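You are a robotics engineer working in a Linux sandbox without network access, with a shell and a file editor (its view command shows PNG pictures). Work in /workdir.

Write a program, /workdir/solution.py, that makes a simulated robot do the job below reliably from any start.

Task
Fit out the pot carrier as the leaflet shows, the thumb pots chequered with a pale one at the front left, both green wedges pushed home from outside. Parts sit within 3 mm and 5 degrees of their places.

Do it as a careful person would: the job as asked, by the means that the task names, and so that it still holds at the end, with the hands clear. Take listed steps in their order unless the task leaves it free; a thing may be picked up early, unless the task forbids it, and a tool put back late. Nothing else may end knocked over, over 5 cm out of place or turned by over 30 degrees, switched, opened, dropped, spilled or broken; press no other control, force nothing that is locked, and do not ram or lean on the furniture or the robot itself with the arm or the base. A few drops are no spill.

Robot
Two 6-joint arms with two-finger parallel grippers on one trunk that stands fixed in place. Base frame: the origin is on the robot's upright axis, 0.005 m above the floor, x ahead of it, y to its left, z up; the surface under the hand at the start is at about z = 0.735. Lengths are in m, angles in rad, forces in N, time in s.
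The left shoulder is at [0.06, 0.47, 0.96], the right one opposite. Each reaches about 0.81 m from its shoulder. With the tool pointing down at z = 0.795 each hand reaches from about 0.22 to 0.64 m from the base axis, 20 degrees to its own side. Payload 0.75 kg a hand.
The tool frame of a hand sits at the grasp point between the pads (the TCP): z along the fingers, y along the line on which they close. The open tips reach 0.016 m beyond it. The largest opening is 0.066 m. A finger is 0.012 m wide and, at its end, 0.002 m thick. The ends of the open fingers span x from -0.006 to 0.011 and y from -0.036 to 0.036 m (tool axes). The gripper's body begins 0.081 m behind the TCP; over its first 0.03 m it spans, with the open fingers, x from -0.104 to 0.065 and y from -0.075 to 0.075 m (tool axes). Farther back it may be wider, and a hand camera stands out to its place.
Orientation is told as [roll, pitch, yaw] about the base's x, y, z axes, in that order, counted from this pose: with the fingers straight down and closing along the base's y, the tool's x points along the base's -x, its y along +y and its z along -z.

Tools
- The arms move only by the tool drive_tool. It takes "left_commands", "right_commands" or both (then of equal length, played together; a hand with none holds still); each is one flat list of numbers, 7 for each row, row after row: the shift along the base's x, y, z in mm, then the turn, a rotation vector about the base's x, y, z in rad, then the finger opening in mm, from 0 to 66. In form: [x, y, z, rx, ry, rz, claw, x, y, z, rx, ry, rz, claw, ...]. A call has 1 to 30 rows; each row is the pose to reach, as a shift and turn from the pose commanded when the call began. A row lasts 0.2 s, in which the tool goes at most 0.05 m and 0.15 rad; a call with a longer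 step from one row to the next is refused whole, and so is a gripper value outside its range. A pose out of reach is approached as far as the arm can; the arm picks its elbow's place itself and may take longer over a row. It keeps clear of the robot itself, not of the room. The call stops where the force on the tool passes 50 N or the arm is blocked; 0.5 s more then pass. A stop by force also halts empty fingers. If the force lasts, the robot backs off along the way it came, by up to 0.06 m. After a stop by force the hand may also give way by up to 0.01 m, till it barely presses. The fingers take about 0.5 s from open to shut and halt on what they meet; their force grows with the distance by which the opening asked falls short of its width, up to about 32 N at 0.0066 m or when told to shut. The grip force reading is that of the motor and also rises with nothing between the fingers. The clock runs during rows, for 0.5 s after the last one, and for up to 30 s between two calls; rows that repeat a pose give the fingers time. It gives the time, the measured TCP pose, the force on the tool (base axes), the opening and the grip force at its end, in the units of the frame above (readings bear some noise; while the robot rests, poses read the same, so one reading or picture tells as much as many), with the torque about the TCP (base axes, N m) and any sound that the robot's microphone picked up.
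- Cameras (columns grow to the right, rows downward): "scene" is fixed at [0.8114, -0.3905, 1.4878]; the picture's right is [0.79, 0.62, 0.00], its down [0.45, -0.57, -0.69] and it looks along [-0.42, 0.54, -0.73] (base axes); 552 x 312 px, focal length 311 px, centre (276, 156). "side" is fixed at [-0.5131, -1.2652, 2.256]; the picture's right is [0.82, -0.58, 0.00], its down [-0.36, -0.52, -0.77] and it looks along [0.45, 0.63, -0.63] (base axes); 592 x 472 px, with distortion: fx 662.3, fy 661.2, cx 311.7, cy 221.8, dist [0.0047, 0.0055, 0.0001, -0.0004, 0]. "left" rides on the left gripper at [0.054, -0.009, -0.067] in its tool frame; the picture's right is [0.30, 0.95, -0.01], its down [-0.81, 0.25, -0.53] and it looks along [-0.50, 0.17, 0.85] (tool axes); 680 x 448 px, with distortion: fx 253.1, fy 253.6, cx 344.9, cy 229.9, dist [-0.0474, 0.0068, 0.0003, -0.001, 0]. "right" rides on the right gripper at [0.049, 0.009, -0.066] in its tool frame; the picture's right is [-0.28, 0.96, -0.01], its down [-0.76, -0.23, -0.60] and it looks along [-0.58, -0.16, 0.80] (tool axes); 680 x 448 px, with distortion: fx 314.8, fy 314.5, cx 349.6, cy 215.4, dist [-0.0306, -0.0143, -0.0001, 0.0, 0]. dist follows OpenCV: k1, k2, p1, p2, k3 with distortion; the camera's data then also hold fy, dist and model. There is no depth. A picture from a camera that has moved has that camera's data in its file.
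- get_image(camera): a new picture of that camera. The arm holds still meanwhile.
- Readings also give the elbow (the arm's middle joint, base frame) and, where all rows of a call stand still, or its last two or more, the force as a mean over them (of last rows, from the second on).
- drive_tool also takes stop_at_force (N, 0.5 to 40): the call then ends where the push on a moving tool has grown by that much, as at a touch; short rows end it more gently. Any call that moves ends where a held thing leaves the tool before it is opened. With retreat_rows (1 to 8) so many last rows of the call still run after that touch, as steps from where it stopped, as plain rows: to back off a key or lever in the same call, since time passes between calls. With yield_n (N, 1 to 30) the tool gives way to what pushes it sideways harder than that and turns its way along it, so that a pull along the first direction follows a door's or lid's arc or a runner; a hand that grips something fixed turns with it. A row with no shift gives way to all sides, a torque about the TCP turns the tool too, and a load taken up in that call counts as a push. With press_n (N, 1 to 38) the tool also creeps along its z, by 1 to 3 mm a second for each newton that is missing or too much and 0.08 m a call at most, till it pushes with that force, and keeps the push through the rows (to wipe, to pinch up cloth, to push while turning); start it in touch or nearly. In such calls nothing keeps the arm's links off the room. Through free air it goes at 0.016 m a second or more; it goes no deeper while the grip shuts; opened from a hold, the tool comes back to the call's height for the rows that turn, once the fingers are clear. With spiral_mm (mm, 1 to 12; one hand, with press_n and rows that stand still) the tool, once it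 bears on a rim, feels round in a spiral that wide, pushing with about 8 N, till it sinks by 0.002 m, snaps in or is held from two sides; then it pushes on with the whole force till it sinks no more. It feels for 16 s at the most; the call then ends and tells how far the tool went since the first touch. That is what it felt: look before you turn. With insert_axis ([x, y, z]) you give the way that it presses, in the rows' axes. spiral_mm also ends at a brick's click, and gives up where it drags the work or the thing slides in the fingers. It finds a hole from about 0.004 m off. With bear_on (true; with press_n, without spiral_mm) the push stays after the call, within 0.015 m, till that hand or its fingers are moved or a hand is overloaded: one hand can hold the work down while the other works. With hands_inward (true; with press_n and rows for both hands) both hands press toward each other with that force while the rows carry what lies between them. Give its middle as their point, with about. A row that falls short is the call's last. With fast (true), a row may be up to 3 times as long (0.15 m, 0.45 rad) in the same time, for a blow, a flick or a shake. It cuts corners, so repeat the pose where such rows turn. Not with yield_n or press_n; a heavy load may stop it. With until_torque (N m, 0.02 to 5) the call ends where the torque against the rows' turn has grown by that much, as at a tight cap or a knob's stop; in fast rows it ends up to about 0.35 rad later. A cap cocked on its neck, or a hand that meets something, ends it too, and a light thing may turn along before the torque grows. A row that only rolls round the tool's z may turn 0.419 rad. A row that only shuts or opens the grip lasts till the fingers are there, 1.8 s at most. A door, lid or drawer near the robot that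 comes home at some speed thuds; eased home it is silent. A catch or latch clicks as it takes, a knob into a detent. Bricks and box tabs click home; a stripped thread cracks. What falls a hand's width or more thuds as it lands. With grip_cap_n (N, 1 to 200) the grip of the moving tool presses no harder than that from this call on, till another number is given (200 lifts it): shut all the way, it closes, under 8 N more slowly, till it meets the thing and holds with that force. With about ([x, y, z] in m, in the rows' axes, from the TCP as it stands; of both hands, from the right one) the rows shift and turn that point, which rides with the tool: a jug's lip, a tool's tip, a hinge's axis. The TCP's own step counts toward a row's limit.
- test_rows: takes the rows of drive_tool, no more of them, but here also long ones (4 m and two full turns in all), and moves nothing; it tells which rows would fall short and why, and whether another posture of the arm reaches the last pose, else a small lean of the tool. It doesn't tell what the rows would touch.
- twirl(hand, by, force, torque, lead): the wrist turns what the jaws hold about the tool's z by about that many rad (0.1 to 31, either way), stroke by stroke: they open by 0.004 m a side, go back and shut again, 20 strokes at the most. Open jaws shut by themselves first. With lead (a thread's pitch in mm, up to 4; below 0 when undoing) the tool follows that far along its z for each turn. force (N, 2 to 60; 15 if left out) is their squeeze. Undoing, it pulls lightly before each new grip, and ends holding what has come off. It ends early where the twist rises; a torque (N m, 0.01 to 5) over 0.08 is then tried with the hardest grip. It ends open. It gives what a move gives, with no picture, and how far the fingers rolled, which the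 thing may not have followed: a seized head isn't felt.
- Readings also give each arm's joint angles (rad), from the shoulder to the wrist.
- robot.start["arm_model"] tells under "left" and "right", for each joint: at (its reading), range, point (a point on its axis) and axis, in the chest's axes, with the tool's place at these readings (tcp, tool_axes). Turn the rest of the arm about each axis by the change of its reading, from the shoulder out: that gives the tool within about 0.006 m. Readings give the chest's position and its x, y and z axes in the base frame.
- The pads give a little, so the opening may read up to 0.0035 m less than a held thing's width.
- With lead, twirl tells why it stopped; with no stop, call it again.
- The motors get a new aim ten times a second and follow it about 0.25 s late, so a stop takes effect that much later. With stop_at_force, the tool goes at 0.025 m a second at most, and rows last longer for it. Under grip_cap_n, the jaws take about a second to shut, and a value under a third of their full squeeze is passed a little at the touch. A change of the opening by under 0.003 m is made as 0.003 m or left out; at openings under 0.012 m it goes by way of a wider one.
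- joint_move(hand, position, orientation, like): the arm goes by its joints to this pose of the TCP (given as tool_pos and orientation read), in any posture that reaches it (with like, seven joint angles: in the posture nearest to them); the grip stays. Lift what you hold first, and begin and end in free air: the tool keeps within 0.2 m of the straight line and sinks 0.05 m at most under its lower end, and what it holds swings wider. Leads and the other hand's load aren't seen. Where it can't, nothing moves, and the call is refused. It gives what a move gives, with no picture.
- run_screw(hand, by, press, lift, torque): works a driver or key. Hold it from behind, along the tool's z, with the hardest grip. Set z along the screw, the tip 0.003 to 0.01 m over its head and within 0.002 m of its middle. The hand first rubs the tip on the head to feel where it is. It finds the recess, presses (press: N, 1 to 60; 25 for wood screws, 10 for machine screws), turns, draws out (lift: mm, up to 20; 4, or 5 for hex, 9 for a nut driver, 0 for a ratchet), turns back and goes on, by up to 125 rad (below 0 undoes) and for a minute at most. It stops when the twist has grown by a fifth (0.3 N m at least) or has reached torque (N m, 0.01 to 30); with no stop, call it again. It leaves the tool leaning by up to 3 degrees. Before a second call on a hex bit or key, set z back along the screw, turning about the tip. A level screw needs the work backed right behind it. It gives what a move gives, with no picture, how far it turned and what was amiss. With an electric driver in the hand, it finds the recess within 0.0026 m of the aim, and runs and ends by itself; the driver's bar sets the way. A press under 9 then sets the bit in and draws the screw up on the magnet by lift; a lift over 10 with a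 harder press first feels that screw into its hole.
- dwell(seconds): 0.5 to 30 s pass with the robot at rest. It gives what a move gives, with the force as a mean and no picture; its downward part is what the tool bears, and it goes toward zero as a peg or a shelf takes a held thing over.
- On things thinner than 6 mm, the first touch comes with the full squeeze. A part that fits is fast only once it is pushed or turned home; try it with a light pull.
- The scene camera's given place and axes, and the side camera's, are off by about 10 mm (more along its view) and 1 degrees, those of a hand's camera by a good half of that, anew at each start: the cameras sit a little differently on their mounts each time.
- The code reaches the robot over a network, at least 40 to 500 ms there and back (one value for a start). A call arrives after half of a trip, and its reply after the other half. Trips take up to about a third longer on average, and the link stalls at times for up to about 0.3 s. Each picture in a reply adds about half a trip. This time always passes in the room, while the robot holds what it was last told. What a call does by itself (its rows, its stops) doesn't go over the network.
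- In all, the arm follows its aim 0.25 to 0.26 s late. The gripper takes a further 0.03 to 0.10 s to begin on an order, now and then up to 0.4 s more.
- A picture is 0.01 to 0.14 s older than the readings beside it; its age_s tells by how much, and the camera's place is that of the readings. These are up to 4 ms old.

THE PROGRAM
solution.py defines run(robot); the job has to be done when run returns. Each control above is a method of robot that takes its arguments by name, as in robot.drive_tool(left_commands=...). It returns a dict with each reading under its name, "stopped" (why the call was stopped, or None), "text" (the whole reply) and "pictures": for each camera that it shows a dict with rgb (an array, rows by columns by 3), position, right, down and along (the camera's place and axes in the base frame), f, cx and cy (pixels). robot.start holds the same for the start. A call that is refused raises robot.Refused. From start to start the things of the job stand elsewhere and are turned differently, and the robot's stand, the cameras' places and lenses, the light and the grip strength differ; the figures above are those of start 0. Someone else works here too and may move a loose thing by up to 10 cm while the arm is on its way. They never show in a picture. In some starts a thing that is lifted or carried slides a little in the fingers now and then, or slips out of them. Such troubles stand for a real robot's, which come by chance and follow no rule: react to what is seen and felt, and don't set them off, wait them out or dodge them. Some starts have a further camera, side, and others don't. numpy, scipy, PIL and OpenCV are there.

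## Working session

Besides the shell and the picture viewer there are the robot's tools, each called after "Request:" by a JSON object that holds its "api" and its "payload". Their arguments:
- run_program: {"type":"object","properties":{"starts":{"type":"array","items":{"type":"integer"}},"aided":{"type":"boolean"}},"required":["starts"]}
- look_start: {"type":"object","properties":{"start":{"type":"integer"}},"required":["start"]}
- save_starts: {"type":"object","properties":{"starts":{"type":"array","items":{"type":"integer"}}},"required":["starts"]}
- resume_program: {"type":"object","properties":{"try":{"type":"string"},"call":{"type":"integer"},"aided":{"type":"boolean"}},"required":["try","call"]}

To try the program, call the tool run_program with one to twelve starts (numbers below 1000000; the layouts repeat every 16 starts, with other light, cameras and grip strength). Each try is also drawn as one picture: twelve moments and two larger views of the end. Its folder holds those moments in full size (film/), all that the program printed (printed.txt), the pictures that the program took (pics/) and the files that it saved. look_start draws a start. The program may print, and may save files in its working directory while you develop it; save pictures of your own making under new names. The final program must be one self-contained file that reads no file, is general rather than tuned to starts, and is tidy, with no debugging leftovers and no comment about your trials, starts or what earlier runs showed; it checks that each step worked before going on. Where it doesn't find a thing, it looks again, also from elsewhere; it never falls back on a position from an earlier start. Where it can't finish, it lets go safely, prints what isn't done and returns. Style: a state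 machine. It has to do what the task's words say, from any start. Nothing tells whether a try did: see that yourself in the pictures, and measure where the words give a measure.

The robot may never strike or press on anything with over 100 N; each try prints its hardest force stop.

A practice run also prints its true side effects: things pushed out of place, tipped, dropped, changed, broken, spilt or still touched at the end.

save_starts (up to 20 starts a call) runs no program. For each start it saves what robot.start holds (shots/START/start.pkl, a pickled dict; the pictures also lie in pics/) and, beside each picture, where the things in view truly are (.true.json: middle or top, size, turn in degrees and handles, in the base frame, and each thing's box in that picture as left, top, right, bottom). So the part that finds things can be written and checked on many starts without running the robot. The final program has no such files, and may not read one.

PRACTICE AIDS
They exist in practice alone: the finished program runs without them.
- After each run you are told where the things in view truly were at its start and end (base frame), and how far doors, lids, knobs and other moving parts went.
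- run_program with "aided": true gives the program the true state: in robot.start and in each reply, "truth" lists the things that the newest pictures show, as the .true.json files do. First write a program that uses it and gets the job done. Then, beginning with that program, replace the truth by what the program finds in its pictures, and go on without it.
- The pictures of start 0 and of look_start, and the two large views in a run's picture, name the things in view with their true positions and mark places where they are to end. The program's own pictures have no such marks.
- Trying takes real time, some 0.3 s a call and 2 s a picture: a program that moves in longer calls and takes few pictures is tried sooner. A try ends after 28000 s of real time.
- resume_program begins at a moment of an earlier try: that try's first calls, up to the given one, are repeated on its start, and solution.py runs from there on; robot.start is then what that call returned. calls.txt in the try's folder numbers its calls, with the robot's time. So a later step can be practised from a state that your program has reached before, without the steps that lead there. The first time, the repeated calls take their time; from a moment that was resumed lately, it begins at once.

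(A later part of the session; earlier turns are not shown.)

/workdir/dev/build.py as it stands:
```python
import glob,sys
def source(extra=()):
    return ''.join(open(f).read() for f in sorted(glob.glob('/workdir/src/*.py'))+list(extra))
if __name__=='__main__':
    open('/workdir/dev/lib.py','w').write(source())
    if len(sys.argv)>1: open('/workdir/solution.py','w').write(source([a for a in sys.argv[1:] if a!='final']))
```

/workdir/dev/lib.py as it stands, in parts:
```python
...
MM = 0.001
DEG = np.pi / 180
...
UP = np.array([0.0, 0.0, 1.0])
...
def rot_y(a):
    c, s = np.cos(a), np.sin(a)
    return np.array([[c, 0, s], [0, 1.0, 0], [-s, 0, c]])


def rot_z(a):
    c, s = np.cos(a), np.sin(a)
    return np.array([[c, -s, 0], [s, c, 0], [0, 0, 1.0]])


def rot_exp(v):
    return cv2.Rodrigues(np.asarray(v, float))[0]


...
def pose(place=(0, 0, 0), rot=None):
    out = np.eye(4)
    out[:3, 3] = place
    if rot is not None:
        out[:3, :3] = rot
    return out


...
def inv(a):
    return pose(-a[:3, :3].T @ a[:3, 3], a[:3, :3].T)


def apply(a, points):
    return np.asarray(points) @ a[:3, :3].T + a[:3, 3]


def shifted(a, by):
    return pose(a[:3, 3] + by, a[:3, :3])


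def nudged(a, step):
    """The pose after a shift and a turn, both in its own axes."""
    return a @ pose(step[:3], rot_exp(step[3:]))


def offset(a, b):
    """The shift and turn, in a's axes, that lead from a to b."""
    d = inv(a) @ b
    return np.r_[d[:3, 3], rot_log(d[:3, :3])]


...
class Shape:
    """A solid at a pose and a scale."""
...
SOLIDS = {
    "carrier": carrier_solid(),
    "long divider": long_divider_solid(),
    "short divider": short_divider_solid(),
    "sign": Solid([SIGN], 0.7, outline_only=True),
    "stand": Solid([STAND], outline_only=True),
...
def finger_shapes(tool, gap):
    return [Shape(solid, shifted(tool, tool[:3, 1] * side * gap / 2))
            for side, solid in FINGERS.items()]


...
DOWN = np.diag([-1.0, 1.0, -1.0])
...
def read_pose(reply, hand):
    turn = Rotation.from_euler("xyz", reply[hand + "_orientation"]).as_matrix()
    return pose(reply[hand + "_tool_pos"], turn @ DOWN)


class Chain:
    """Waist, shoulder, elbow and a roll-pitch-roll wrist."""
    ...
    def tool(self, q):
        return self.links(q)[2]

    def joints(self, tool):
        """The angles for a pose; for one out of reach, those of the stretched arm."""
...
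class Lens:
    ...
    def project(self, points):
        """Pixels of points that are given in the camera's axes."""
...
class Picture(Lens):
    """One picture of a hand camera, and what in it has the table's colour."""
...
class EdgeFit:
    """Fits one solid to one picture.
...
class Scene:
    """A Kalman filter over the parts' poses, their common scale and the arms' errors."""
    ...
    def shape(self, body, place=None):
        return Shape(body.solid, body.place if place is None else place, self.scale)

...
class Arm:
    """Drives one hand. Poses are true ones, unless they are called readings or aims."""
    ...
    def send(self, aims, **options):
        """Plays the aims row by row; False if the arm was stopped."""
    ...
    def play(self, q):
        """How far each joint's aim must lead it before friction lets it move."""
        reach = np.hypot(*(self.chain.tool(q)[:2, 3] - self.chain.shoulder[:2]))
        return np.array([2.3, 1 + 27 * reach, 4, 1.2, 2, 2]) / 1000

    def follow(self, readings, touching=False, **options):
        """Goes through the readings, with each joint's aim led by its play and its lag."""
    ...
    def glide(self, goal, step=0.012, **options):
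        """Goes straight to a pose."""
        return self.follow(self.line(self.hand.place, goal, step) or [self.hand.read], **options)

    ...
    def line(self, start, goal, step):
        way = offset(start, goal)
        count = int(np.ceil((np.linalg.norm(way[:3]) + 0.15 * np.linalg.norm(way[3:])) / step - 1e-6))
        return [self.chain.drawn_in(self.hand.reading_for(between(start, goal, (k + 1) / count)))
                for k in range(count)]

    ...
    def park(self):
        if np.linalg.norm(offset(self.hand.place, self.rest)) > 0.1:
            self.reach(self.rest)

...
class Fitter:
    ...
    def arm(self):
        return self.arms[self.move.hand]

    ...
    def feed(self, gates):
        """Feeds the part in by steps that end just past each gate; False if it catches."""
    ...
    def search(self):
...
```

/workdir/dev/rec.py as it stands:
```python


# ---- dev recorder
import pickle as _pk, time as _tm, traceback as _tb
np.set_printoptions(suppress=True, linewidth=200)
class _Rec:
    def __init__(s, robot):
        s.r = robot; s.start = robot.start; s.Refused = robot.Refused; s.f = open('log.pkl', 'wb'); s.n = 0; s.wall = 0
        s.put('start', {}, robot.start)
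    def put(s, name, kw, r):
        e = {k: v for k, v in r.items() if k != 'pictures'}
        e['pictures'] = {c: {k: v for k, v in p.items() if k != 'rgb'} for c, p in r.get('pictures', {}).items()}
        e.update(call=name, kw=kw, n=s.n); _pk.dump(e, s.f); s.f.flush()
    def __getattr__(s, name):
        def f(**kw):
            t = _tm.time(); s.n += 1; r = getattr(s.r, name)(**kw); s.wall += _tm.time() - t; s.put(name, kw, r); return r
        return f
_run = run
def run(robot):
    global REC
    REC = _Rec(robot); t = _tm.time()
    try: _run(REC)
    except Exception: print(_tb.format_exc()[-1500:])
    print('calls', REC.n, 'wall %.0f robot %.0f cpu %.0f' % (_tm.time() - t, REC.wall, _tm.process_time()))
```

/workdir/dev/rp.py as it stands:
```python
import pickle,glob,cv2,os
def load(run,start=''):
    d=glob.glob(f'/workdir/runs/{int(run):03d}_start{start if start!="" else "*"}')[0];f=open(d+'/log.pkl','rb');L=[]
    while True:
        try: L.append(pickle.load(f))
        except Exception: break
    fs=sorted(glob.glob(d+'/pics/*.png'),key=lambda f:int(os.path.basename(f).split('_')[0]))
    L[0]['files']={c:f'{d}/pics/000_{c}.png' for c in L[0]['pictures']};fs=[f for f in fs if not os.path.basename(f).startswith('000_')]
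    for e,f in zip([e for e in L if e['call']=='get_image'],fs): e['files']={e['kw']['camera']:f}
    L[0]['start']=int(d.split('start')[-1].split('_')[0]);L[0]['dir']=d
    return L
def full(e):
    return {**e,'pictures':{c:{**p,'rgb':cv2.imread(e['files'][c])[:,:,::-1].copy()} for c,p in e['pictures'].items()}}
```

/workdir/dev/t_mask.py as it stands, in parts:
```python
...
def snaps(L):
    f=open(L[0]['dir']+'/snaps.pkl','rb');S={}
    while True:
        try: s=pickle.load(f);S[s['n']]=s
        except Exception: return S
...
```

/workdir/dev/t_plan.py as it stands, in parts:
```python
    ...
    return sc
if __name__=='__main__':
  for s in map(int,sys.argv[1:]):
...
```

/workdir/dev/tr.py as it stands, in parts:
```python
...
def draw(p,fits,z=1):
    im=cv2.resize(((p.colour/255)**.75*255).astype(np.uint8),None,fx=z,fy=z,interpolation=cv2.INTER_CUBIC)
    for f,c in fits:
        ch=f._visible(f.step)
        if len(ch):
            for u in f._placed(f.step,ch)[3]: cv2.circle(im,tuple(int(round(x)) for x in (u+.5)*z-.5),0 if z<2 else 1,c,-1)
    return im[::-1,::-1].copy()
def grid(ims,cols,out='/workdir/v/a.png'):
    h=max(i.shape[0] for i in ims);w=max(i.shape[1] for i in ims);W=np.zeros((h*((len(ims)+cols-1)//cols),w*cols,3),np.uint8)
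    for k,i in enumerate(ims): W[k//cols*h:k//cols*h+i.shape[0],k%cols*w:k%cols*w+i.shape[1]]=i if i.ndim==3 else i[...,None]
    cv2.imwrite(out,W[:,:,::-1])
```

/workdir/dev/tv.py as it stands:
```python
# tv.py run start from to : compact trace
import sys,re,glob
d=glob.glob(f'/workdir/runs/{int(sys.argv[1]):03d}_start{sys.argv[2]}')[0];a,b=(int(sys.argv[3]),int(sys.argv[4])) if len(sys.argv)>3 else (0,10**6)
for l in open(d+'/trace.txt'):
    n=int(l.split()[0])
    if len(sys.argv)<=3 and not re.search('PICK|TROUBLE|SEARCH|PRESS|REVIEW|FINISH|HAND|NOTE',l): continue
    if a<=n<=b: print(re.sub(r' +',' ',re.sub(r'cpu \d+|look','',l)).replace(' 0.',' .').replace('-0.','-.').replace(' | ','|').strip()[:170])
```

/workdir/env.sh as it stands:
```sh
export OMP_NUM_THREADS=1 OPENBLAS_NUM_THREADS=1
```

Request:
{"api": "run_program", "payload": {"starts": [16,18,27,29,31]}}

```text
start 16: the program ran to its end; ended at 1823 s after 1481 calls; force stops 0; side effects: none; picture: runs/010_start16/film.png
truly, at the start (base frame, m): pot carrier middle [0.471, 0.152, 0.812], turned -90.0 degrees; long divider middle [0.451, 0.384, 0.754], turned 1.0 degrees; black sign middle [0.284, 0.448, 0.766], turned -89.0 degrees; short divider middle [0.332, 0.482, 0.75], turned 118.0 degrees; short divider middle [0.633, 0.538, 0.75], turned -79.0 degrees; short divider middle [0.595, 0.263, 0.75], turned -81.0 degrees; pale thumb pot middle [0.291, -0.017, 0.769], turned -68.0 degrees; dark thumb pot middle [0.57, -0.071, 0.769], turned -164.0 degrees; dark thumb pot middle [0.403, -0.127, 0.769], turned -84.0 degrees; pale thumb pot middle [0.407, -0.048, 0.769], turned -67.0 degrees; pale thumb pot middle [0.475, -0.122, 0.769], turned -89.0 degrees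; dark thumb pot middle [0.474, -0.027, 0.769], turned -89.0 degrees; dark thumb pot middle [0.61, -0.156, 0.769], turned -42.0 degrees; pale thumb pot middle [0.318, -0.135, 0.769], turned 77.0 degrees; carrier handle middle [0.359, 0.172, 0.741], turned -86.0 degrees; locking wedge middle [0.291, 0.24, 0.739], turned -98.0 degrees
truly, at the end (base frame, m): pot carrier middle [0.476, 0.126, 0.812], turned -90.0 degrees; long divider middle [0.481, 0.125, 0.758], turned -90.0 degrees; black sign middle [0.412, 0.125, 0.77], turned -89.0 degrees; short divider middle [0.481, 0.186, 0.758], turned 0.0 degrees; short divider middle [0.481, 0.126, 0.758], turned 0.0 degrees; short divider middle [0.481, 0.064, 0.758], turned 0.0 degrees; pale thumb pot middle [0.45, 0.216, 0.776], turned 89.0 degrees; dark thumb pot middle [0.512, 0.095, 0.776], turned -91.0 degrees; dark thumb pot middle [0.51, 0.217, 0.776], turned 88.0 degrees; pale thumb pot middle [0.511, 0.156, 0.776], turned -92.0 degrees; pale thumb pot middle [0.512, 0.035, 0.776], turned -90.0 degrees; dark thumb pot middle [0.452, 0.155, 0.776], turned -92.0 degrees; dark thumb pot middle [0.451, 0.034, 0.776], turned -91.0 degrees; pale thumb pot middle [0.451, 0.096, 0.776], turned 88.0 degrees; carrier handle middle [0.481, 0.125, 0.863], turned -90.0 degrees; locking wedge middle [0.509, 0.313, 0.739], turned -115.0 degrees
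fit: the sign won't go in
fit: the sign won't go in
fit: the sign won't go in
skip sign
skip dark pot 1 at the back
skip dark pot 2 at the front
fit: the left wedge won't go in
check: the left wedge doesn't show in its seat
carry: the left arm has no free way
pick: the wedge doesn't show between the fingers
pick: the wedge is no longer where it was
skip right wedge
The pot carrier is fitted out.
calls 1481 wall 2089 robot 1835 cpu 209

start 18: the program ran to its end; ended at 1488 s after 1162 calls; force stops 0; side effects: thumb pot was dropped, not set down; picture: runs/010_start18/film.png
truly, at the start (base frame, m): pot carrier middle [0.471, 0.221, 0.825], turned -118.0 degrees; long divider middle [0.45, 0.425, 0.767], turned -7.0 degrees; black sign middle [0.294, 0.512, 0.78], turned -97.0 degrees; short divider middle [0.393, 0.476, 0.766], turned 176.0 degrees; short divider middle [0.615, 0.488, 0.763], turned -145.0 degrees; short divider middle [0.381, 0.587, 0.763], turned 114.0 degrees; pale thumb pot middle [0.554, -0.124, 0.782], turned -104.0 degrees; dark thumb pot middle [0.244, -0.094, 0.782], turned -140.0 degrees; dark thumb pot middle [0.347, -0.032, 0.782], turned -96.0 degrees; pale thumb pot middle [0.327, -0.11, 0.782], turned 168.0 degrees; pale thumb pot middle [0.409, -0.037, 0.782], turned -98.0 degrees; dark thumb pot middle [0.351, 0.036, 0.782], turned -110.0 degrees; dark thumb pot middle [0.246, 0.006, 0.782], turned -74.0 degrees; pale thumb pot middle [0.517, 0.051, 0.782], turned -83.0 degrees; carrier handle middle [0.325, 0.226, 0.754], turned -99.0 degrees; locking wedge middle [0.267, 0.285, 0.753], turned -94.0 degrees
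truly, at the end (base frame, m): pot carrier middle [0.483, 0.252, 0.825], turned -115.0 degrees; long divider middle [0.487, 0.249, 0.771], turned 65.0 degrees; black sign middle [0.424, 0.277, 0.798], turned 64.0 degrees; short divider middle [0.487, 0.249, 0.771], turned 155.0 degrees; short divider middle [0.461, 0.194, 0.771], turned 155.0 degrees; short divider middle [0.513, 0.305, 0.771], turned -25.0 degrees; pale thumb pot middle [0.445, -0.032, 0.782], turned -23.0 degrees; dark thumb pot middle [0.501, 0.21, 0.79], turned -115.0 degrees; dark thumb pot middle [0.555, 0.315, 0.79], turned 68.0 degrees; pale thumb pot middle [0.526, 0.257, 0.79], turned -113.0 degrees; pale thumb pot middle [0.501, 0.343, 0.79], turned 65.0 degrees; dark thumb pot middle [0.496, 0.2, 0.838], turned -14.0 degrees; dark thumb pot middle [0.471, 0.284, 0.79], turned 65.0 degrees; pale thumb pot middle [0.448, 0.235, 0.79], turned -115.0 degrees; carrier handle middle [0.487, 0.25, 0.877], turned 65.0 degrees; locking wedge middle [0.55, 0.381, 0.887], turned -119.0 degrees
fit: the middle short divider won't go in
fit: the sign won't go in
check: the sign doesn't show in its seat
pick: the sign is not in the fingers
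skip sign
pick: the pot doesn't show between the fingers
skip pale pot 3 at the front
pick: the pot doesn't show between the fingers
carry: the pot can't be seen against the table
pick: the pot is no longer where it was
skip pale pot 4 at the back
skip dark pot 2 at the front
carry: the pot can't be seen against the carrier
check: the dark pot 3 at the back doesn't show in its seat
fit: the pot is not in the fingers
skip dark pot 3 at the back
There is no way left to fit the dark pot 4 at the front.
skip dark pot 4 at the front
fit: the left wedge won't go in
carry: the wedge can't be seen against the carrier
check: the left wedge doesn't show in its seat
skip left wedge
The pot carrier is fitted out.
calls 1162 wall 1648 robot 1414 cpu 181

start 27: the program ran to its end; ended at 1447 s after 1015 calls; force stops 0; side effects: none; picture: runs/010_start27/film.png
truly, at the start (base frame, m): pot carrier middle [0.474, 0.259, 0.828], turned -79.0 degrees; long divider middle [0.416, 0.452, 0.768], turned 6.0 degrees; black sign middle [0.245, 0.502, 0.781], turned -84.0 degrees; short divider middle [0.411, 0.497, 0.768], turned 6.0 degrees; short divider middle [0.578, 0.322, 0.764], turned 104.0 degrees; short divider middle [0.336, 0.616, 0.764], turned -4.0 degrees; pale thumb pot middle [0.544, 0.064, 0.784], turned -27.0 degrees; dark thumb pot middle [0.574, -0.083, 0.784], turned -61.0 degrees; dark thumb pot middle [0.304, -0.049, 0.784], turned -99.0 degrees; pale thumb pot middle [0.424, -0.129, 0.784], turned 177.0 degrees; pale thumb pot middle [0.471, 0.058, 0.784], turned -67.0 degrees; dark thumb pot middle [0.289, 0.102, 0.784], turned -88.0 degrees; dark thumb pot middle [0.39, -0.006, 0.784], turned -63.0 degrees; pale thumb pot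 middle [0.465, -0.032, 0.784], turned 68.0 degrees; carrier handle middle [0.352, 0.249, 0.755], turned -87.0 degrees; locking wedge middle [0.288, 0.216, 0.754], turned -165.0 degrees
truly, at the end (base frame, m): pot carrier middle [0.476, 0.258, 0.828], turned -80.0 degrees; long divider middle [0.481, 0.259, 0.772], turned -80.0 degrees; black sign middle [0.412, 0.243, 0.8], turned -80.0 degrees; short divider middle [0.48, 0.26, 0.772], turned 10.0 degrees; short divider middle [0.492, 0.198, 0.772], turned -170.0 degrees; short divider middle [0.47, 0.32, 0.772], turned 10.0 degrees; pale thumb pot middle [0.528, 0.174, 0.792], turned -79.0 degrees; dark thumb pot middle [0.449, -0.069, 0.784], turned 45.0 degrees; dark thumb pot middle [0.494, 0.355, 0.792], turned 100.0 degrees; pale thumb pot middle [0.457, 0.223, 0.792], turned -79.0 degrees; pale thumb pot middle [0.433, 0.347, 0.792], turned -83.0 degrees; dark thumb pot middle [0.443, 0.284, 0.792], turned -80.0 degrees; dark thumb pot middle [0.517, 0.234, 0.792], turned -80.0 degrees; pale thumb pot middle [0.506, 0.295, 0.792], turned 99.0 degrees; carrier handle middle [0.48, 0.26, 0.88], turned -80.0 degrees; locking wedge middle [0.504, 0.127, 0.891], turned 100.0 degrees
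fit: the sign won't go in
check: the sign doesn't show in its seat
skip sign
carry: the pot can't be seen against the carrier
check: the pale pot 1 at the front doesn't show in its seat
skip pale pot 1 at the front
pick: the pot doesn't show between the fingers
skip dark pot 1 at the back
pick: the pot doesn't show between the fingers
pick: the pot doesn't show between the fingers
carry: the pot can't be seen against the carrier
check: the dark pot 2 at the front doesn't show in its seat
skip dark pot 2 at the front
pick: the pot doesn't show between the fingers
carry: the pot can't be seen against the table
pick: the pot is no longer where it was
skip dark pot 4 at the front
The pot carrier is fitted out.
calls 1015 wall 1439 robot 1217 cpu 170

start 29: the program ran to its end; ended at 2010 s after 1291 calls; force stops 0; side effects: none; picture: runs/010_start29/film.png
truly, at the start (base frame, m): pot carrier middle [0.442, 0.177, 0.823], turned -90.0 degrees; long divider middle [0.44, 0.575, 0.761], turned 8.0 degrees; black sign middle [0.273, 0.483, 0.777], turned -94.0 degrees; short divider middle [0.287, 0.319, 0.761], turned -98.0 degrees; short divider middle [0.577, 0.341, 0.761], turned 107.0 degrees; short divider middle [0.442, 0.538, 0.765], turned -4.0 degrees; pale thumb pot middle [0.326, -0.1, 0.78], turned -6.0 degrees; dark thumb pot middle [0.265, -0.158, 0.78], turned -100.0 degrees; dark thumb pot middle [0.286, -0.044, 0.78], turned -75.0 degrees; pale thumb pot middle [0.356, -0.017, 0.78], turned -100.0 degrees; pale thumb pot middle [0.441, -0.055, 0.78], turned 15.0 degrees; dark thumb pot middle [0.569, 0.013, 0.78], turned -118.0 degrees; dark thumb pot middle [0.54, -0.133, 0.78], turned -80.0 degrees; pale thumb pot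 middle [0.515, -0.065, 0.78], turned -78.0 degrees; carrier handle middle [0.328, 0.212, 0.752], turned -93.0 degrees; locking wedge middle [0.269, 0.219, 0.751], turned -120.0 degrees
truly, at the end (base frame, m): pot carrier middle [0.392, 0.189, 0.823], turned -99.0 degrees; long divider middle [0.397, 0.188, 0.769], turned -99.0 degrees; black sign middle [0.367, 0.182, 0.797], turned 8.0 degrees; short divider middle [0.407, 0.248, 0.769], turned -9.0 degrees; short divider middle [0.387, 0.128, 0.769], turned 171.0 degrees; short divider middle [0.397, 0.189, 0.769], turned -9.0 degrees; pale thumb pot middle [0.434, 0.214, 0.787], turned -98.0 degrees; dark thumb pot middle [0.423, 0.155, 0.787], turned -101.0 degrees; dark thumb pot middle [0.442, 0.272, 0.787], turned 81.0 degrees; pale thumb pot middle [0.382, 0.286, 0.787], turned 83.0 degrees; pale thumb pot middle [0.367, 0.157, 0.791], turned 82.0 degrees; dark thumb pot middle [0.37, 0.219, 0.787], turned 78.0 degrees; dark thumb pot middle [0.353, 0.105, 0.787], turned -98.0 degrees; pale thumb pot middle [0.417, 0.095, 0.787], turned -97.0 degrees; carrier handle middle [0.307, 0.216, 0.752], turned -98.0 degrees; locking wedge middle [0.269, 0.219, 0.751], turned -120.0 degrees
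fit: the sign won't go in
fit: the sign won't go in
fit: the sign won't go in
skip sign
fit: the pale pot 1 at the front won't go in
skip pale pot 1 at the front
fit: the pot can't be seen against the carrier
check: the pale pot 3 at the front doesn't show in its seat
search: row 1 steps farther than a row can; nothing moved
skip pale pot 3 at the front
fit: the pale pot 4 at the back won't go in
skip pale pot 4 at the back
skip dark pot 1 at the back
carry: the pot can't be seen against the carrier
check: the dark pot 2 at the front doesn't show in its seat
skip dark pot 2 at the front
pick: the pot doesn't show between the fingers
skip dark pot 4 at the front
There is no way left to fit the handle.
skip handle
There is no way left to fit the left wedge.
skip left wedge
There is no way left to fit the right wedge.
skip right wedge
The pot carrier is fitted out.
calls 1291 wall 2106 robot 1855 cpu 192

start 31: the program ran to its end; ended at 1453 s after 1076 calls; force stops 0; side effects: none; picture: runs/010_start31/film.png
truly, at the start (base frame, m): pot carrier middle [0.452, 0.135, 0.816], turned -94.0 degrees; long divider middle [0.574, 0.419, 0.757], turned -110.0 degrees; black sign middle [0.305, 0.464, 0.773], turned -96.0 degrees; short divider middle [0.566, 0.122, 0.757], turned -93.0 degrees; short divider middle [0.266, 0.255, 0.757], turned -100.0 degrees; short divider middle [0.351, 0.572, 0.757], turned 128.0 degrees; pale thumb pot middle [0.261, -0.087, 0.775], turned -114.0 degrees; dark thumb pot middle [0.422, -0.134, 0.775], turned -149.0 degrees; dark thumb pot middle [0.398, -0.075, 0.775], turned -152.0 degrees; pale thumb pot middle [0.336, -0.154, 0.775], turned -95.0 degrees; pale thumb pot middle [0.474, -0.054, 0.775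], turned -111.0 degrees; dark thumb pot middle [0.245, 0.005, 0.775], turned -95.0 degrees; dark thumb pot middle [0.533, -0.159, 0.775], turned -87.0 degrees; pale thumb pot middle [0.589, -0.079, 0.775], turned 64.0 degrees; carrier handle middle [0.338, 0.171, 0.749], turned -94.0 degrees; locking wedge middle [0.298, 0.19, 0.747], turned -74.0 degrees
truly, at the end (base frame, m): pot carrier middle [0.412, 0.147, 0.816], turned -100.0 degrees; long divider middle [0.416, 0.146, 0.764], turned 80.0 degrees; black sign middle [0.388, 0.166, 0.781], turned 7.0 degrees; short divider middle [0.406, 0.089, 0.764], turned -10.0 degrees; short divider middle [0.416, 0.146, 0.764], turned -10.0 degrees; short divider middle [0.425, 0.203, 0.764], turned -10.0 degrees; pale thumb pot middle [0.405, 0.242, 0.782], turned 84.0 degrees; dark thumb pot middle [0.406, 0.199, 0.806], turned 76.0 degrees; dark thumb pot middle [0.439, 0.112, 0.782], turned 79.0 degrees; pale thumb pot middle [0.451, 0.169, 0.782], turned 79.0 degrees; pale thumb pot middle [0.375, 0.117, 0.782], turned 83.0 degrees; dark thumb pot middle [0.46, 0.226, 0.782], turned 80.0 degrees; dark thumb pot middle [0.375, 0.065, 0.782], turned -100.0 degrees; pale thumb pot middle [0.429, 0.057, 0.782], turned 79.0 degrees; carrier handle middle [0.322, 0.173, 0.749], turned -99.0 degrees; locking wedge middle [0.298, 0.19, 0.747], turned -74.0 degrees
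fit: the sign won't go in
fit: the sign won't go in
pick: the sign doesn't show between the fingers
skip sign
fit: the pot can't be seen against the carrier
check: the pale pot 3 at the front doesn't show in its seat
skip pale pot 3 at the front
skip pale pot 4 at the back
fit: the pot can't be seen against the table
fit: the pot can't be seen against the carrier
check: the dark pot 2 at the front doesn't show in its seat
skip dark pot 2 at the front
skip dark pot 3 at the back
fit: the pot can't be seen against the carrier
There is no way left to fit the handle.
skip handle
skip left wedge
There is no way left to fit the right wedge.
skip right wedge
The pot carrier is fitted out.
calls 1076 wall 1609 robot 1385 cpu 171
```

```bash
cd /workdir && . env.sh && cd dev && python3 tv.py 10 16 | cut -c1-110 | head -12; python3 tv.py 10 27 | cut -c1-110 | head -8
```

```text
22 PICK long divider -> long divider left at [0.45 .388 .737] x -20 tilt 0 slack 0 open 34
64 PICK middle short divider -> middle short divider left at [0.632 .543 .734] x -22 tilt 0 slack 0 open 34
116 PICK left short divider -> left short divider left at [0.33 .485 .734] x -30 tilt 20 slack 0 open 34
214 PICK right short divider -> right short divider left at [0.596 .267 .734] x 22 tilt 30 slack 0 open 34
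264 PICK sign -> sign left at [0.283 .449 .738] x 0 tilt 0 slack 0 open 30
360 TROUBLE the sign won't go in
372 PICK sign -> sign left at [0.412 .147 .742] x 0 tilt 0 slack 0 open 30
471 TROUBLE the sign won't go in
482 PICK sign -> sign left at [0.412 .148 .742] x 0 tilt 0 slack 0 open 30
566 TROUBLE the sign won't go in
578 NOTE skip sign
578 PICK pale pot 1 at the front -> pale pot 1 at the front left at [ .293 -.015 .734] x 0 tilt 20 slack 0 ope
22 PICK long divider -> long divider left at [0.414 .454 .753] x -42 tilt 0 slack 0 open 34
125 PICK middle short divider -> middle short divider left at [0.408 .498 .753] x 22 tilt 0 slack 0 open 34
183 PICK left short divider -> left short divider left at [0.332 .617 .749] x 31 tilt 20 slack 0 open 34
225 PICK right short divider -> right short divider left at [0.576 .325 .749] x 31 tilt 20 slack 10 open 34
305 PICK sign -> sign left at [0.242 .503 .753] x 0 tilt 0 slack -7 open 30
388 TROUBLE the sign won't go in
401 TROUBLE the sign doesn't show in its seat
402 SEARCH
```

```bash
cd /workdir && . env.sh && cd dev && cat > tv.py <<'E'
# tv.py run start [from to] : compact trace
import sys,re,glob
d=glob.glob(f'/workdir/runs/{int(sys.argv[1]):03d}_start{sys.argv[2]}')[0];a,b=(int(sys.argv[3]),int(sys.argv[4])) if len(sys.argv)>3 else (0,10**6)
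last={}
def same(m):
    k=m.group(1);v=[float(x) for x in re.findall(r'-?\d+\.\d',m.group(0))]
    if k in last and max(abs(x-y) for x,y in zip(v,last[k]))<.55: return ''
    last[k]=v;return m.group(0)
for l in open(d+'/trace.txt'):
    n=int(l.split()[0])
    if len(sys.argv)<=3 and not re.search('PICK|TROUBLE|SEARCH|PRESS|REVIEW|FINISH|HAND|NOTE',l): continue
    if not a<=n<=b: continue
    l=re.sub(r'(in)\[.*?\]',same,l);l=re.sub(r'(gap) \S+',same,l);l=re.sub(r'(car) \S+ \S+ \S+',same,l)
    l=re.sub(r'PICK (.*) -> \1',r'PICK \1',l).replace('/420','');l=re.sub(r' ca(,?[lr]?[89]\d(/\d+)?)+ ',' ',l)
    print(re.sub(r' +',' ',re.sub(r'cpu \d+|look|at the |divider','',l)).replace(' 0.',' .').replace('-0.','-.').replace('[0.','[.').replace(' | ','|').strip()[:150])
E
python3 tv.py 10 16 264 306; echo; python3 tv.py 10 27 305 350
```

```text
264 l shl86/392,r95/159 [-.8 .6 -.2|.0 .0 -.0] car 479.8 151.3 -89.8
264 CHOOSE
264 PICK sign left at [.283 .449 .738] x 0 tilt 0 slack 0 open 30
268 l tool[4.6 2.8 -138.3|-1.4 .7 -.8]
270 l st85/141 tool[1.3 -5.2 -32.1|-.1 -.5 .2]
272 l st83/142 tool[-.2 -2.9 -28.3|.5 -.4 .1]
274 l st82/123 tool[-.0 -.7 -29.7|.0 .0 .0]
276 l st78/131 tool[-.8 -.3 -.5|-.3 -.1 .0]
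279 l [296.3 127.1 42.1|.2 .3 1.6] in[.0 .0 .0|.0 .0 .0] gap 2.9
279 CARRY
281 l [-1.9 -1.5 168.1|-.3 -.5 .7]
285 l sir87/136 [.4 .5 52.0|-.4 .1 -.0] in[2.2 .0 2.7|.0 .1 .1]
285 FIT
288 l sir96/135 [1.2 .7 39.9|.4 -.4 -.2]
291 l sir98/135 [-.6 .1 40.4|.2 .0 -.4] in[2.1 .1 2.0|-.1 .2 .3]
291 feed
294 l sir98/124 [-.5 -1.0 36.1|.2 .1 -.3]
297 l sir93/105 [-.6 -1.1 21.2|.1 .1 -.4]
300 l sir96/87 [-.5 -1.2 7.3|.1 .2 -.3]
303 moved ca [ 1. 1.6 -.1] [-. . .5]
303 l sir97/87 [-.8 -1.5 6.9|-.6 .5 -.6] car 481.7 149.7 -89.2
306 l sir91/89 [-.2 -.9 9.1|-.1 .2 -.5]

305 l shl79/411,r99/114 [.7 .5 -.5|-.1 .0 .1] car 479.7 261.0 -79.1
305 CHOOSE
305 PICK sign left at [.242 .503 .753] x 0 tilt 0 slack -7 open 30
309 l tool[4.1 -9.9 -137.0|-1.3 .3 -.8]
311 l st90/234 tool[-1.3 -3.1 -32.9|.0 -.1 .4]
313 l st87/235 tool[-1.0 -1.2 -29.8|-.1 -.1 .2]
315 l st89/244 tool[-1.1 -2.0 -1.5|-.3 -.3 .1]
317 l st88/244 tool[-1.2 -2.5 1.4|.5 -.3 .1]
319 l st85/222 tool[.6 -.8 .7|.1 .1 -.0]
322 l [284.0 117.0 43.2|7.0 -.5 -4.1] in[.0 .0 -.0|.0 .0 .0] gap 2.8
322 CARRY
324 l [-4.1 -4.3 168.2|-.2 -.6 .7]
328 l cal89/382,r77 sir86/132 [-.4 -.0 57.0|-.4 .5 -.1]
328 FIT
331 l cal89/351,r76 sir80/132 [-.6 -.2 43.1|-.2 .2 -.2]
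334 l cal88/349,r76 sir81/132 [-.2 .0 42.7|-.3 .2 .0]
334 feed
337 l cal88/346,r76 sir89/132 [-1.4 -1.2 39.3|-.5 .3 -.1]
340 l cal89/323,r76 sir73/132 [.9 1.1 41.9|-.1 -.3 .0] in[-.4 .2 -.1|-.6 -.3 .2]
343 l cal90/320,r76 sir74/132 [1.1 1.2 41.8|-.1 -.4 .0]
346 l cal88/324,r77 sir82/132 [1.2 -.2 43.0|.1 -.0 -.1]
349 l cal89/324,r76 sir81/132 [.4 -.1 43.6|-.1 .0 -.2]
349 feed
```

```bash
cd /workdir && . env.sh && cd dev && python3 tv.py 10 27 352 402; cat > ov.py <<'E'
# ov.py run start n[p][,n...] [zoom] [cols] [kind]: pictures with the believed edges; with kind, cropped round the nearest such body
from tr import *
import rp
def snaps(L):
    f=open(L[0]['dir']+'/snaps.pkl','rb');S={}
    while True:
        try: s=pickle.load(f);S[s['n']]=s
        except Exception: return S
if __name__=='__main__':
  L=rp.load(sys.argv[1],sys.argv[2]);S=snaps(L);ims=[];z=float(sys.argv[4]) if len(sys.argv)>4 else 1
  for a in sys.argv[3].split(','):
    n=min(S,key=lambda k:abs(k-int(a.rstrip('p'))));e=[e for e in L if e['n']==n][0];c=e['kw']['camera'];p=Picture(rp.full(e)['pictures'][c]);s=S[n];F=[]
    sh=[Shape(SOLIDS[k],inv(s['camera'])@T,s['scale']) for k,T,_ in s['bodies']];fi=[(x,0) for T,g in s['hands'].values() for x in finger_shapes(inv(s['camera'])@T,g)]
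    for (k,T,seen),me in zip(s['bodies'],sh):
        if a[-1]!='p': F.append((EdgeFit(p,SOLIDS[k],me.place,s['scale'],[(x,0) for x in sh if x is not me]+fi),(0,0,255) if k=='carrier' else (255,0,0) if seen else (255,255,0)))
    im=draw(p,F,z)
    if len(sys.argv)>6:
        me=min([x for x,b in zip(sh,s['bodies']) if b[0].startswith(sys.argv[6])],key=lambda x:min(np.linalg.norm(x.middle-(inv(s['camera'])@T)[:3,3]) for T,g in s['hands'].values()))
        u=(p.size-p.project(me.middle))*z;x,y=np.clip(u-(170,150),0,np.array(im.shape[1::-1])-(340,300)).astype(int);im=im[y:y+300,x:x+340].copy()
    cv2.putText(im,str(n)+c[0],(3,15),0,.5,(255,255,0));ims.append(im)
  grid(ims,int(sys.argv[5]) if len(sys.argv)>5 else 2)
E
python3 ov.py 10 27 336,337,387p,388,394p,397p,399p,401p 2 4 sign
```

```text
352 l cal84/339,r77 sir80/132 [-.2 -.7 39.0|-.1 .1 -.0] in[-.4 .3 -.0|-.9 -.3 .3] gap 2.8 car 479.7 261.1 -79.1
355 l cal86/346,r77 sir84/132 [.1 -.9 42.0|.1 -.2 -.2]
355 feed
358 l cal87/344,r78 sir88/132 [-.9 -1.9 39.2|-.4 .2 .2]
361 l cal90/329,r77 sir86/132 [-1.1 .7 43.0|-.3 .0 .1]
361 feed
364 l cal89/316,r76 sir74/132 [-1.6 -.0 39.1|-.0 .3 -.1]
367 l cal89/324,r76 sir78/132 [-.3 1.2 43.0|.1 .2 -.2]
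370 l cal88/328,r77 sir85/132 [-.6 .8 44.0|.1 .1 .2]
370 feed
373 l cal84/335,r78 sir75/132 [-1.9 -.6 39.1|-.1 .3 .2]
376 l cal90/326,r78 sir85/132 [-.5 -.4 42.9|.1 .1 .0]
376 feed
379 l cal84/339,r78 sir87/132 [-1.5 -1.5 38.9|-.1 .3 .0]
382 l cal83/347,r78 sir87/132 [.8 -1.0 43.1|-.2 -.2 .4]
385 l cal84/346,r77 sir88/132 [.0 -.5 43.2|.0 .2 -.3]
385 feed
388 l cal84/339,r77 sir84/132 [-.7 -1.3 39.0|-.0 .3 -.3]
388 TROUBLE the sign won't go in
388 RECOVER
388 RELEASE
391 CHECK
393 l cal87,r75 si!r23/148 [-.7 -1.4 39.0|-.1 .3 -.3]
397 l si!7/224 [-.7 -1.4 39.0|-.1 .3 -.3]
399 l si!33/224 [-.7 -1.4 39.0|-.1 .3 -.3]
401 l si!34/212 [-.7 -1.4 39.0|-.1 .3 -.3]
401 TROUBLE the sign doesn't show in its seat
401 RECOVER
402 CHOOSE
402 SEARCH
```

View /workdir/v/a.png

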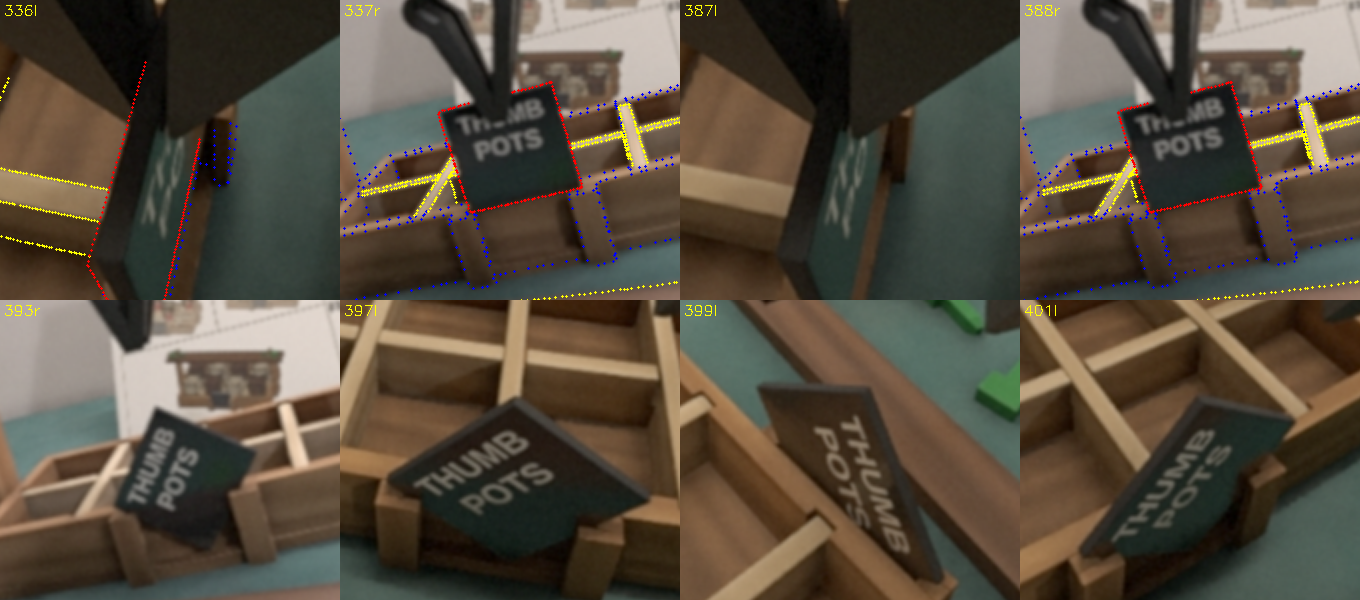

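```bash
cd /workdir && . env.sh && cd dev && cat > t_play.py <<'E'
from tr import *
import rp
def moves(run,s,hand):
    L=rp.load(run,s);ch=Chain(L[0],hand);aim=read_pose(L[0],hand);q=ch.joints(aim);out=[]
    for e in L[1:]:
        if e['call']!='drive_tool': continue
        r=read_pose(e,hand);q1=ch.joints(r)
        if hand+'_commands' in e['kw']:
            W=np.reshape(e['kw'][hand+'_commands'],(-1,7));A=[pose(aim[:3,3]+w[:3]*MM,rot_exp(w[3:6])@aim[:3,:3]) for w in W]
            bad=e['stopped'] or 'out of reach' in e['text']
            if not bad: out.append(dict(n=e['n'],q0=q,q1=q1,a0=ch.joints(aim),A=np.array([ch.joints(a) for a in A]),claw=W[-1,6]))
            aim=r if bad else A[-1]
        q=q1
    return ch,out
if __name__=='__main__':
  for s in (16,18,27,29,31):
    ch,M=moves(10,s,'left');D=np.array([m['q1']-m['q0'] for m in M]);E=np.array([m['A'][-1]-m['q1'] for m in M]);small=np.abs(D).sum(1)<.15
    o=''
    for j in range(6):
        p,n=small&(D[:,j]>.002),small&(D[:,j]<-.002);f=lambda x:(np.median(x)*1e3,1.48e3*np.median(abs(x-np.median(x))))
        o+=' | %5.1f(%.1f) %5.1f(%.1f)'%(*f(E[p,j]),*f(E[n,j]))
    print(s,o)
  ch,M=moves(10,27,'left')
  for m in M:
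    if 329<=m['n']<=386: print(m['n'],'d',((m['q1']-m['q0'])*1e3).round(1),'e',((m['A'][-1]-m['q1'])*1e3).round(1),len(m['A']))
E
python3 t_play.py
```

```text
16  |   0.9(10.2)  -4.4(7.4) |   8.1(5.9) -21.5(3.9) |  -0.1(10.6)  -5.7(14.8) |  20.0(24.4)  17.1(30.3) |  -7.5(13.5) -13.7(12.9) | -12.1(27.1) -18.4(26.9)
18  |  -0.7(4.0)  -8.8(6.3) |   6.6(6.6) -27.9(7.8) |  -2.5(18.3) -21.4(14.8) |  13.0(14.9)  10.9(11.3) |   3.5(13.4)  -4.1(20.3) |  -9.7(17.9) -16.5(15.3)
27  |   3.9(9.9)   0.6(9.6) |   8.9(7.2) -20.6(5.8) |   1.1(14.3)  -9.8(14.1) |   2.5(28.8)  14.6(32.7) |  -2.6(10.1)  -9.7(16.2) |   3.7(24.0) -11.9(37.2)
29  |  -3.5(4.9)  -5.7(6.5) |  14.1(7.8) -14.7(5.0) |  -3.8(13.0) -13.4(13.0) |  14.0(23.3)  11.9(15.3) |   2.8(14.3)  -6.0(18.7) |  -4.0(23.3) -12.8(23.0)
31  |   1.6(8.5)  -4.8(9.3) |   9.5(9.3) -23.4(4.7) |   1.6(13.3)  -8.0(15.0) |  16.9(9.4)  16.6(7.1) | -15.1(9.9) -20.5(14.9) | -15.6(7.6) -15.5(14.4)
329 d [ -0.6  28.7   7.8   0.8 -29.5  -0.1] e [ -7.3   6.9   4.6  20.5  -9.8 -23.2] 3
332 d [ 0.7  0.2  2.  -0.8 -1.4 -1.9] e [ -6.7   9.1  -8.3  19.5   0.4 -21.3] 2
335 d [-0.   9.  -2.3  1.1 -8.8 -0.9] e [ -6.1  16.1   1.9  16.7  -9.2 -16.7] 4
338 d [-0.3 -6.  -0.8  0.3 18.9 -1.9] e [ -3.2 -17.  -10.8  13.5  -0.8 -12.7] 2
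341 d [ 0.6 -0.6  1.  -1.7 -0.4  1.5] e [ -2.3  -1.6 -14.4  11.7   1.2 -10.8] 2
344 d [ 6.6  0.9 -4.9 -9.4  4.3 13.8] e [ -7.6  -3.  -12.3  17.7  -1.8 -21.3] 2
347 d [-2.7 -0.7 -0.7  1.7  0.1 -3.6] e [-10.3   2.8 -13.   16.5  -3.4 -23.5] 2
350 d [ 1.1 11.  -1.8 -1.5 -7.8 -2.4] e [ -8.9  14.5  -0.2  16.5 -14.7 -20.1] 4
353 d [-0.5 -2.3 -8.   3.1 16.   0.2] e [ -5.9 -20.7  -7.3  14.2  -5.3 -18.6] 2
356 d [  0.4   2.6   7.2  -1.2 -20.9  -5.4] e [ -6.2  13.1   2.1  13.5  -9.7 -14.3] 3
359 d [-4.8 -9.5  0.5 -0.3 13.4 -3.3] e [ -7.7 -16.5 -11.5  12.1   0.9 -11.9] 2
362 d [ 4.   8.8  0.2 -8.3 -9.3 11.3] e [ -7.2  13.7   1.1  18.7 -12.7 -20.1] 4
365 d [ 0.4 -9.3  0.8  0.7 11.9  2.3] e [ -8.8 -16.1 -12.   19.7   0.5 -26.3] 2
368 d [ -0.7   0.2  -3.9   0.7   4.6 -10. ] e [ -9.4   6.8 -10.5  20.5  -4.6 -19.9] 2
371 d [  1.1  11.8  -0.7  -2.3 -14.7   2.1] e [ -9.3  12.3   4.6  21.9 -13.  -17.9] 4
374 d [ 1.6 -6.8 -3.7  1.4 16.1  3.1] e [ -7.3 -16.3 -11.9  21.6  -2.  -18.1] 2
377 d [ -0.7   7.6   1.5   1.1 -14.1  -1.5] e [ -8.9  14.3   1.6  20.7 -12.  -19.5] 3
380 d [ 0.4 -8.9 -0.1  4.8 12.1 -8.9] e [ -7.5 -16.1  -5.9  17.3  -0.7 -11.3] 2
383 d [ 1.7 -0.5  0.7 -7.5  0.1 17.7] e [ -7.9   0.5  -4.9  19.3  -4.7 -19.7] 2
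386 d [  0.7   8.5   0.9  -0.7 -10.1   0.8] e [-10.   14.5   2.4  23.  -14.  -27.5] 4
```

```bash
cd /workdir && . env.sh && cat > dev/x_hop.py <<'E'

def run(robot):
    import pickle
    scene = Scene(robot.start); arms = {h.name: Arm(robot, scene, h) for h in scene.hands.values()}
    arms['right'].park(); arm = arms['left']; ch = arm.chain; rnd = np.random.default_rng(1); out = []
    k = int(abs(robot.start['left_tool_pos'][0]) * 1e4) % 3
    P = [pose((0.42, 0.2, 0.97), rot_z(1.6) @ DOWN), pose((0.45, 0.2, 0.97), rot_y(-0.4) @ DOWN), pose((0.40, 0.3, 0.97), rot_z(-1.5) @ DOWN)]
    for pi in (0, 1):
        base = P[pi]; arm.follow(arm.line(arm.hand.place, shifted(base, UP * .03), 0.04)); arm.glide(base)
        for v in range(6):
            for rep in range(11):
                goal = nudged(base, np.r_[rnd.normal(0, 0.7 * MM, 3), rnd.normal(0, 0.2 * DEG, 3)])
                path = [shifted(goal, UP * h * MM) for h in (8, 8, 8, 8, 4, 0)]
                Q = np.array([ch.joints(p) for p in path]); play = arm.play(Q[-1]); down = np.sign(Q[-1] - Q[0]) * (0, 1, 1, 0, 1, 0)
                push = np.array([-down, -down, down, down, down, down]) * play
                if v == 0: arm.follow(path[3:], touching=True)
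                else:
                    d = np.zeros((6, 6))
                    if v == 2: d[:2] = (0.008, 0, 0, -0.016, 0, 0.016)
                    if v == 3: d[:2] = (0.008, 0, 0.012, 0.012, 0, 0.016)
                    if v == 4: d[:4] = np.outer((1, -.7, .45, -.25), (0.008, 0, 0.008, 0.008, 0, 0.008))
                    if v == 5: d[:2] = (0.016, 0, 0.02, -0.032, -0.02, 0.032); d[2] = d[1] / 3
                    arm.send([ch.tool(q) for q in Q + arm.lag + push + d])
                out.append((pi, v, goal, arm.hand.read))
    pickle.dump(out, open('hop.pkl', 'wb'))
    for pi in (0, 1):
        for v in range(6):
            E = np.array([np.r_[(apply(r, (0, 0, .04)) - apply(g, (0, 0, .04))) @ rot_z(ch.joints(g)[0]) / MM, offset(g, r)[3:] / DEG] for p, w, g, r in out if (p, w) == (pi, v)])[1:]
            print(pi, v, E.std(0).round(2))
E
python3 dev/build.py dev/x_hop.py dev/rec.py
```

```text
(no output)
```

Request:
{"api": "run_program", "payload": {"starts": [27]}}

```text
start 27: the program ran to its end; ended at 248 s after 137 calls; force stops 0; side effects: none; picture: runs/011_start27/film.png
truly, at the start (base frame, m): pot carrier middle [0.474, 0.259, 0.828], turned -79.0 degrees; long divider middle [0.416, 0.452, 0.768], turned 6.0 degrees; black sign middle [0.245, 0.502, 0.781], turned -84.0 degrees; short divider middle [0.411, 0.497, 0.768], turned 6.0 degrees; short divider middle [0.578, 0.322, 0.764], turned 104.0 degrees; short divider middle [0.336, 0.616, 0.764], turned -4.0 degrees; pale thumb pot middle [0.544, 0.064, 0.784], turned -27.0 degrees; dark thumb pot middle [0.574, -0.083, 0.784], turned -61.0 degrees; dark thumb pot middle [0.304, -0.049, 0.784], turned -99.0 degrees; pale thumb pot middle [0.424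, -0.129, 0.784], turned 177.0 degrees; pale thumb pot middle [0.471, 0.058, 0.784], turned -67.0 degrees; dark thumb pot middle [0.289, 0.102, 0.784], turned -88.0 degrees; dark thumb pot middle [0.39, -0.006, 0.784], turned -63.0 degrees; pale thumb pot middle [0.465, -0.032, 0.784], turned 68.0 degrees; carrier handle middle [0.352, 0.249, 0.755], turned -87.0 degrees; locking wedge middle [0.288, 0.216, 0.754], turned -165.0 degrees
truly, at the end (base frame, m): pot carrier middle [0.474, 0.259, 0.828], turned -79.0 degrees; long divider middle [0.416, 0.452, 0.768], turned 6.0 degrees; black sign middle [0.245, 0.502, 0.781], turned -84.0 degrees; short divider middle [0.411, 0.497, 0.768], turned 6.0 degrees; short divider middle [0.578, 0.322, 0.764], turned 104.0 degrees; short divider middle [0.336, 0.616, 0.764], turned -4.0 degrees; pale thumb pot middle [0.544, 0.064, 0.784], turned -27.0 degrees; dark thumb pot middle [0.574, -0.083, 0.784], turned -61.0 degrees; dark thumb pot middle [0.304, -0.049, 0.784], turned -99.0 degrees; pale thumb pot middle [0.424, -0.129, 0.784], turned 177.0 degrees; pale thumb pot middle [0.471, 0.058, 0.784], turned -67.0 degrees; dark thumb pot middle [0.289, 0.102, 0.784], turned -88.0 degrees; dark thumb pot middle [0.39, -0.006, 0.784], turned -63.0 degrees; pale thumb pot middle [0.465, -0.032, 0.784], turned 68.0 degrees; carrier handle middle [0.352, 0.249, 0.755], turned -87.0 degrees; locking wedge middle [0.288, 0.216, 0.754], turned -165.0 degrees
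0 0 [0.26 0.57 0.73 0.1  0.11 0.11]
0 1 [0.25 0.65 0.5  0.13 0.12 0.19]
0 2 [0.22 0.41 0.5  0.11 0.16 0.12]
0 3 [0.31 0.28 0.29 0.1  0.1  0.14]
0 4 [0.27 0.24 0.46 0.08 0.11 0.12]
0 5 [0.22 0.26 0.25 0.07 0.1  0.15]
1 0 [0.37 0.68 0.68 0.13 0.08 0.11]
1 1 [0.32 0.75 0.11 0.15 0.11 0.14]
1 2 [0.42 0.47 0.32 0.12 0.09 0.11]
1 3 [0.37 0.27 0.36 0.13 0.14 0.15]
1 4 [0.38 0.44 0.25 0.12 0.1  0.13]
1 5 [0.36 0.35 0.5  0.09 0.2  0.07]
calls 137 wall 127 robot 127 cpu 1
```

```bash
cd /workdir && . env.sh && cd dev && cat > feeds.py <<'E'
# feeds.py run [kind]: per pick, calls spent and where each feed ended
import sys,re,glob
for d in sorted(glob.glob(f'/workdir/runs/{int(sys.argv[1]):03d}_start*')):
    print('#',d.split('start')[-1]);T=open(d+'/trace.txt').read()
    for blk in re.split(r'(?m)^(?=\d+ PICK)',T)[1:]:
        h=blk.split('\n')[0]
        if len(sys.argv)>2 and not re.search(sys.argv[2],h): continue
        o=[]
        for f in re.split(r'(?m)^\d+  feed.*$',blk.split('RELEASE')[0])[1:]:
            Z=[[float(x) for x in m] for m in re.findall(r' \[(\S+) (\S+) (\S+) \| \S+ (\S+) \S+\] in',f)];k=0
            while k+1<len(Z) and Z[k+1][2]<Z[k][2]: k+=1
            if Z: o.append('%.0f(%.1f,%.1f)'%(Z[k][2],Z[k][0],Z[k][1]))
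        print(h.split()[0],re.sub(r'.*-> | at \[.*|divider |at the ','',h),int(blk.strip().split('\n')[-1].split()[0])-int(h.split()[0]),' '.join(o).replace('0.','.'))
E
python3 feeds.py 10 'divider|handle'
```

```text
# 16
22 long left 42 -0(-.5,-.6)
64 middle short left 52 -0(-.5,.5)
116 left short left 98 30(1.3,-1.3) 30(.7,-.8) 30(2.2,-.7) 30(-.7,-.5) 0(.4,-.7)
214 right short left 50 -0(-.5,.4)
1206 handle left 46 0(.4,.4)
# 18
22 long left 79 28(-.3,-1.2) 15(.2,.7) 13(-.3,-.4) 13(-.1,.6) -0(-.5,.5)
101 middle short left 89 15(-.2,.4) 14(-.5,.4) 13(-.5,.2) 12(.5,-.2) 13(-.1,-.2) 13(-.6,.1) 13(-.2,-.0)
190 left short left 52 30(1.2,-.5) 0(.7,-.2)
242 right short left 58 0(.3,-.4)
300 right short left 44 -0(.2,-.6)
934 handle left 37 -0(.2,-.1)
# 27
22 long left 103 15(.8,.5) 15(.9,.5) 14(.2,-.4) 13(.9,.3) 13(.9,.5) 0(.4,.1)
125 middle short left 58 14(.3,-.6) 0(-.9,.5)
183 left short left 42 -1(.8,-.3)
225 right short left 80 31(.2,.8) 31(-.9,.4) 30(-.7,.2) 0(.3,.5)
881 handle left 41 0(.8,.4)
# 29
22 long left 36 -0(.7,.5)
58 middle short left 42 0(.3,-.2)
100 left short left 63 12(-.6,.1) -0(.4,-.4)
163 right short left 52 -0(-.0,.4)
# 31
23 long left 45 0(.5,.4)
68 middle short left 44 -0(.2,-.2)
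112 left short left 51 28(.6,-.7) -0(-2.2,.1)
163 right short left 50 0(.5,-.0)
```

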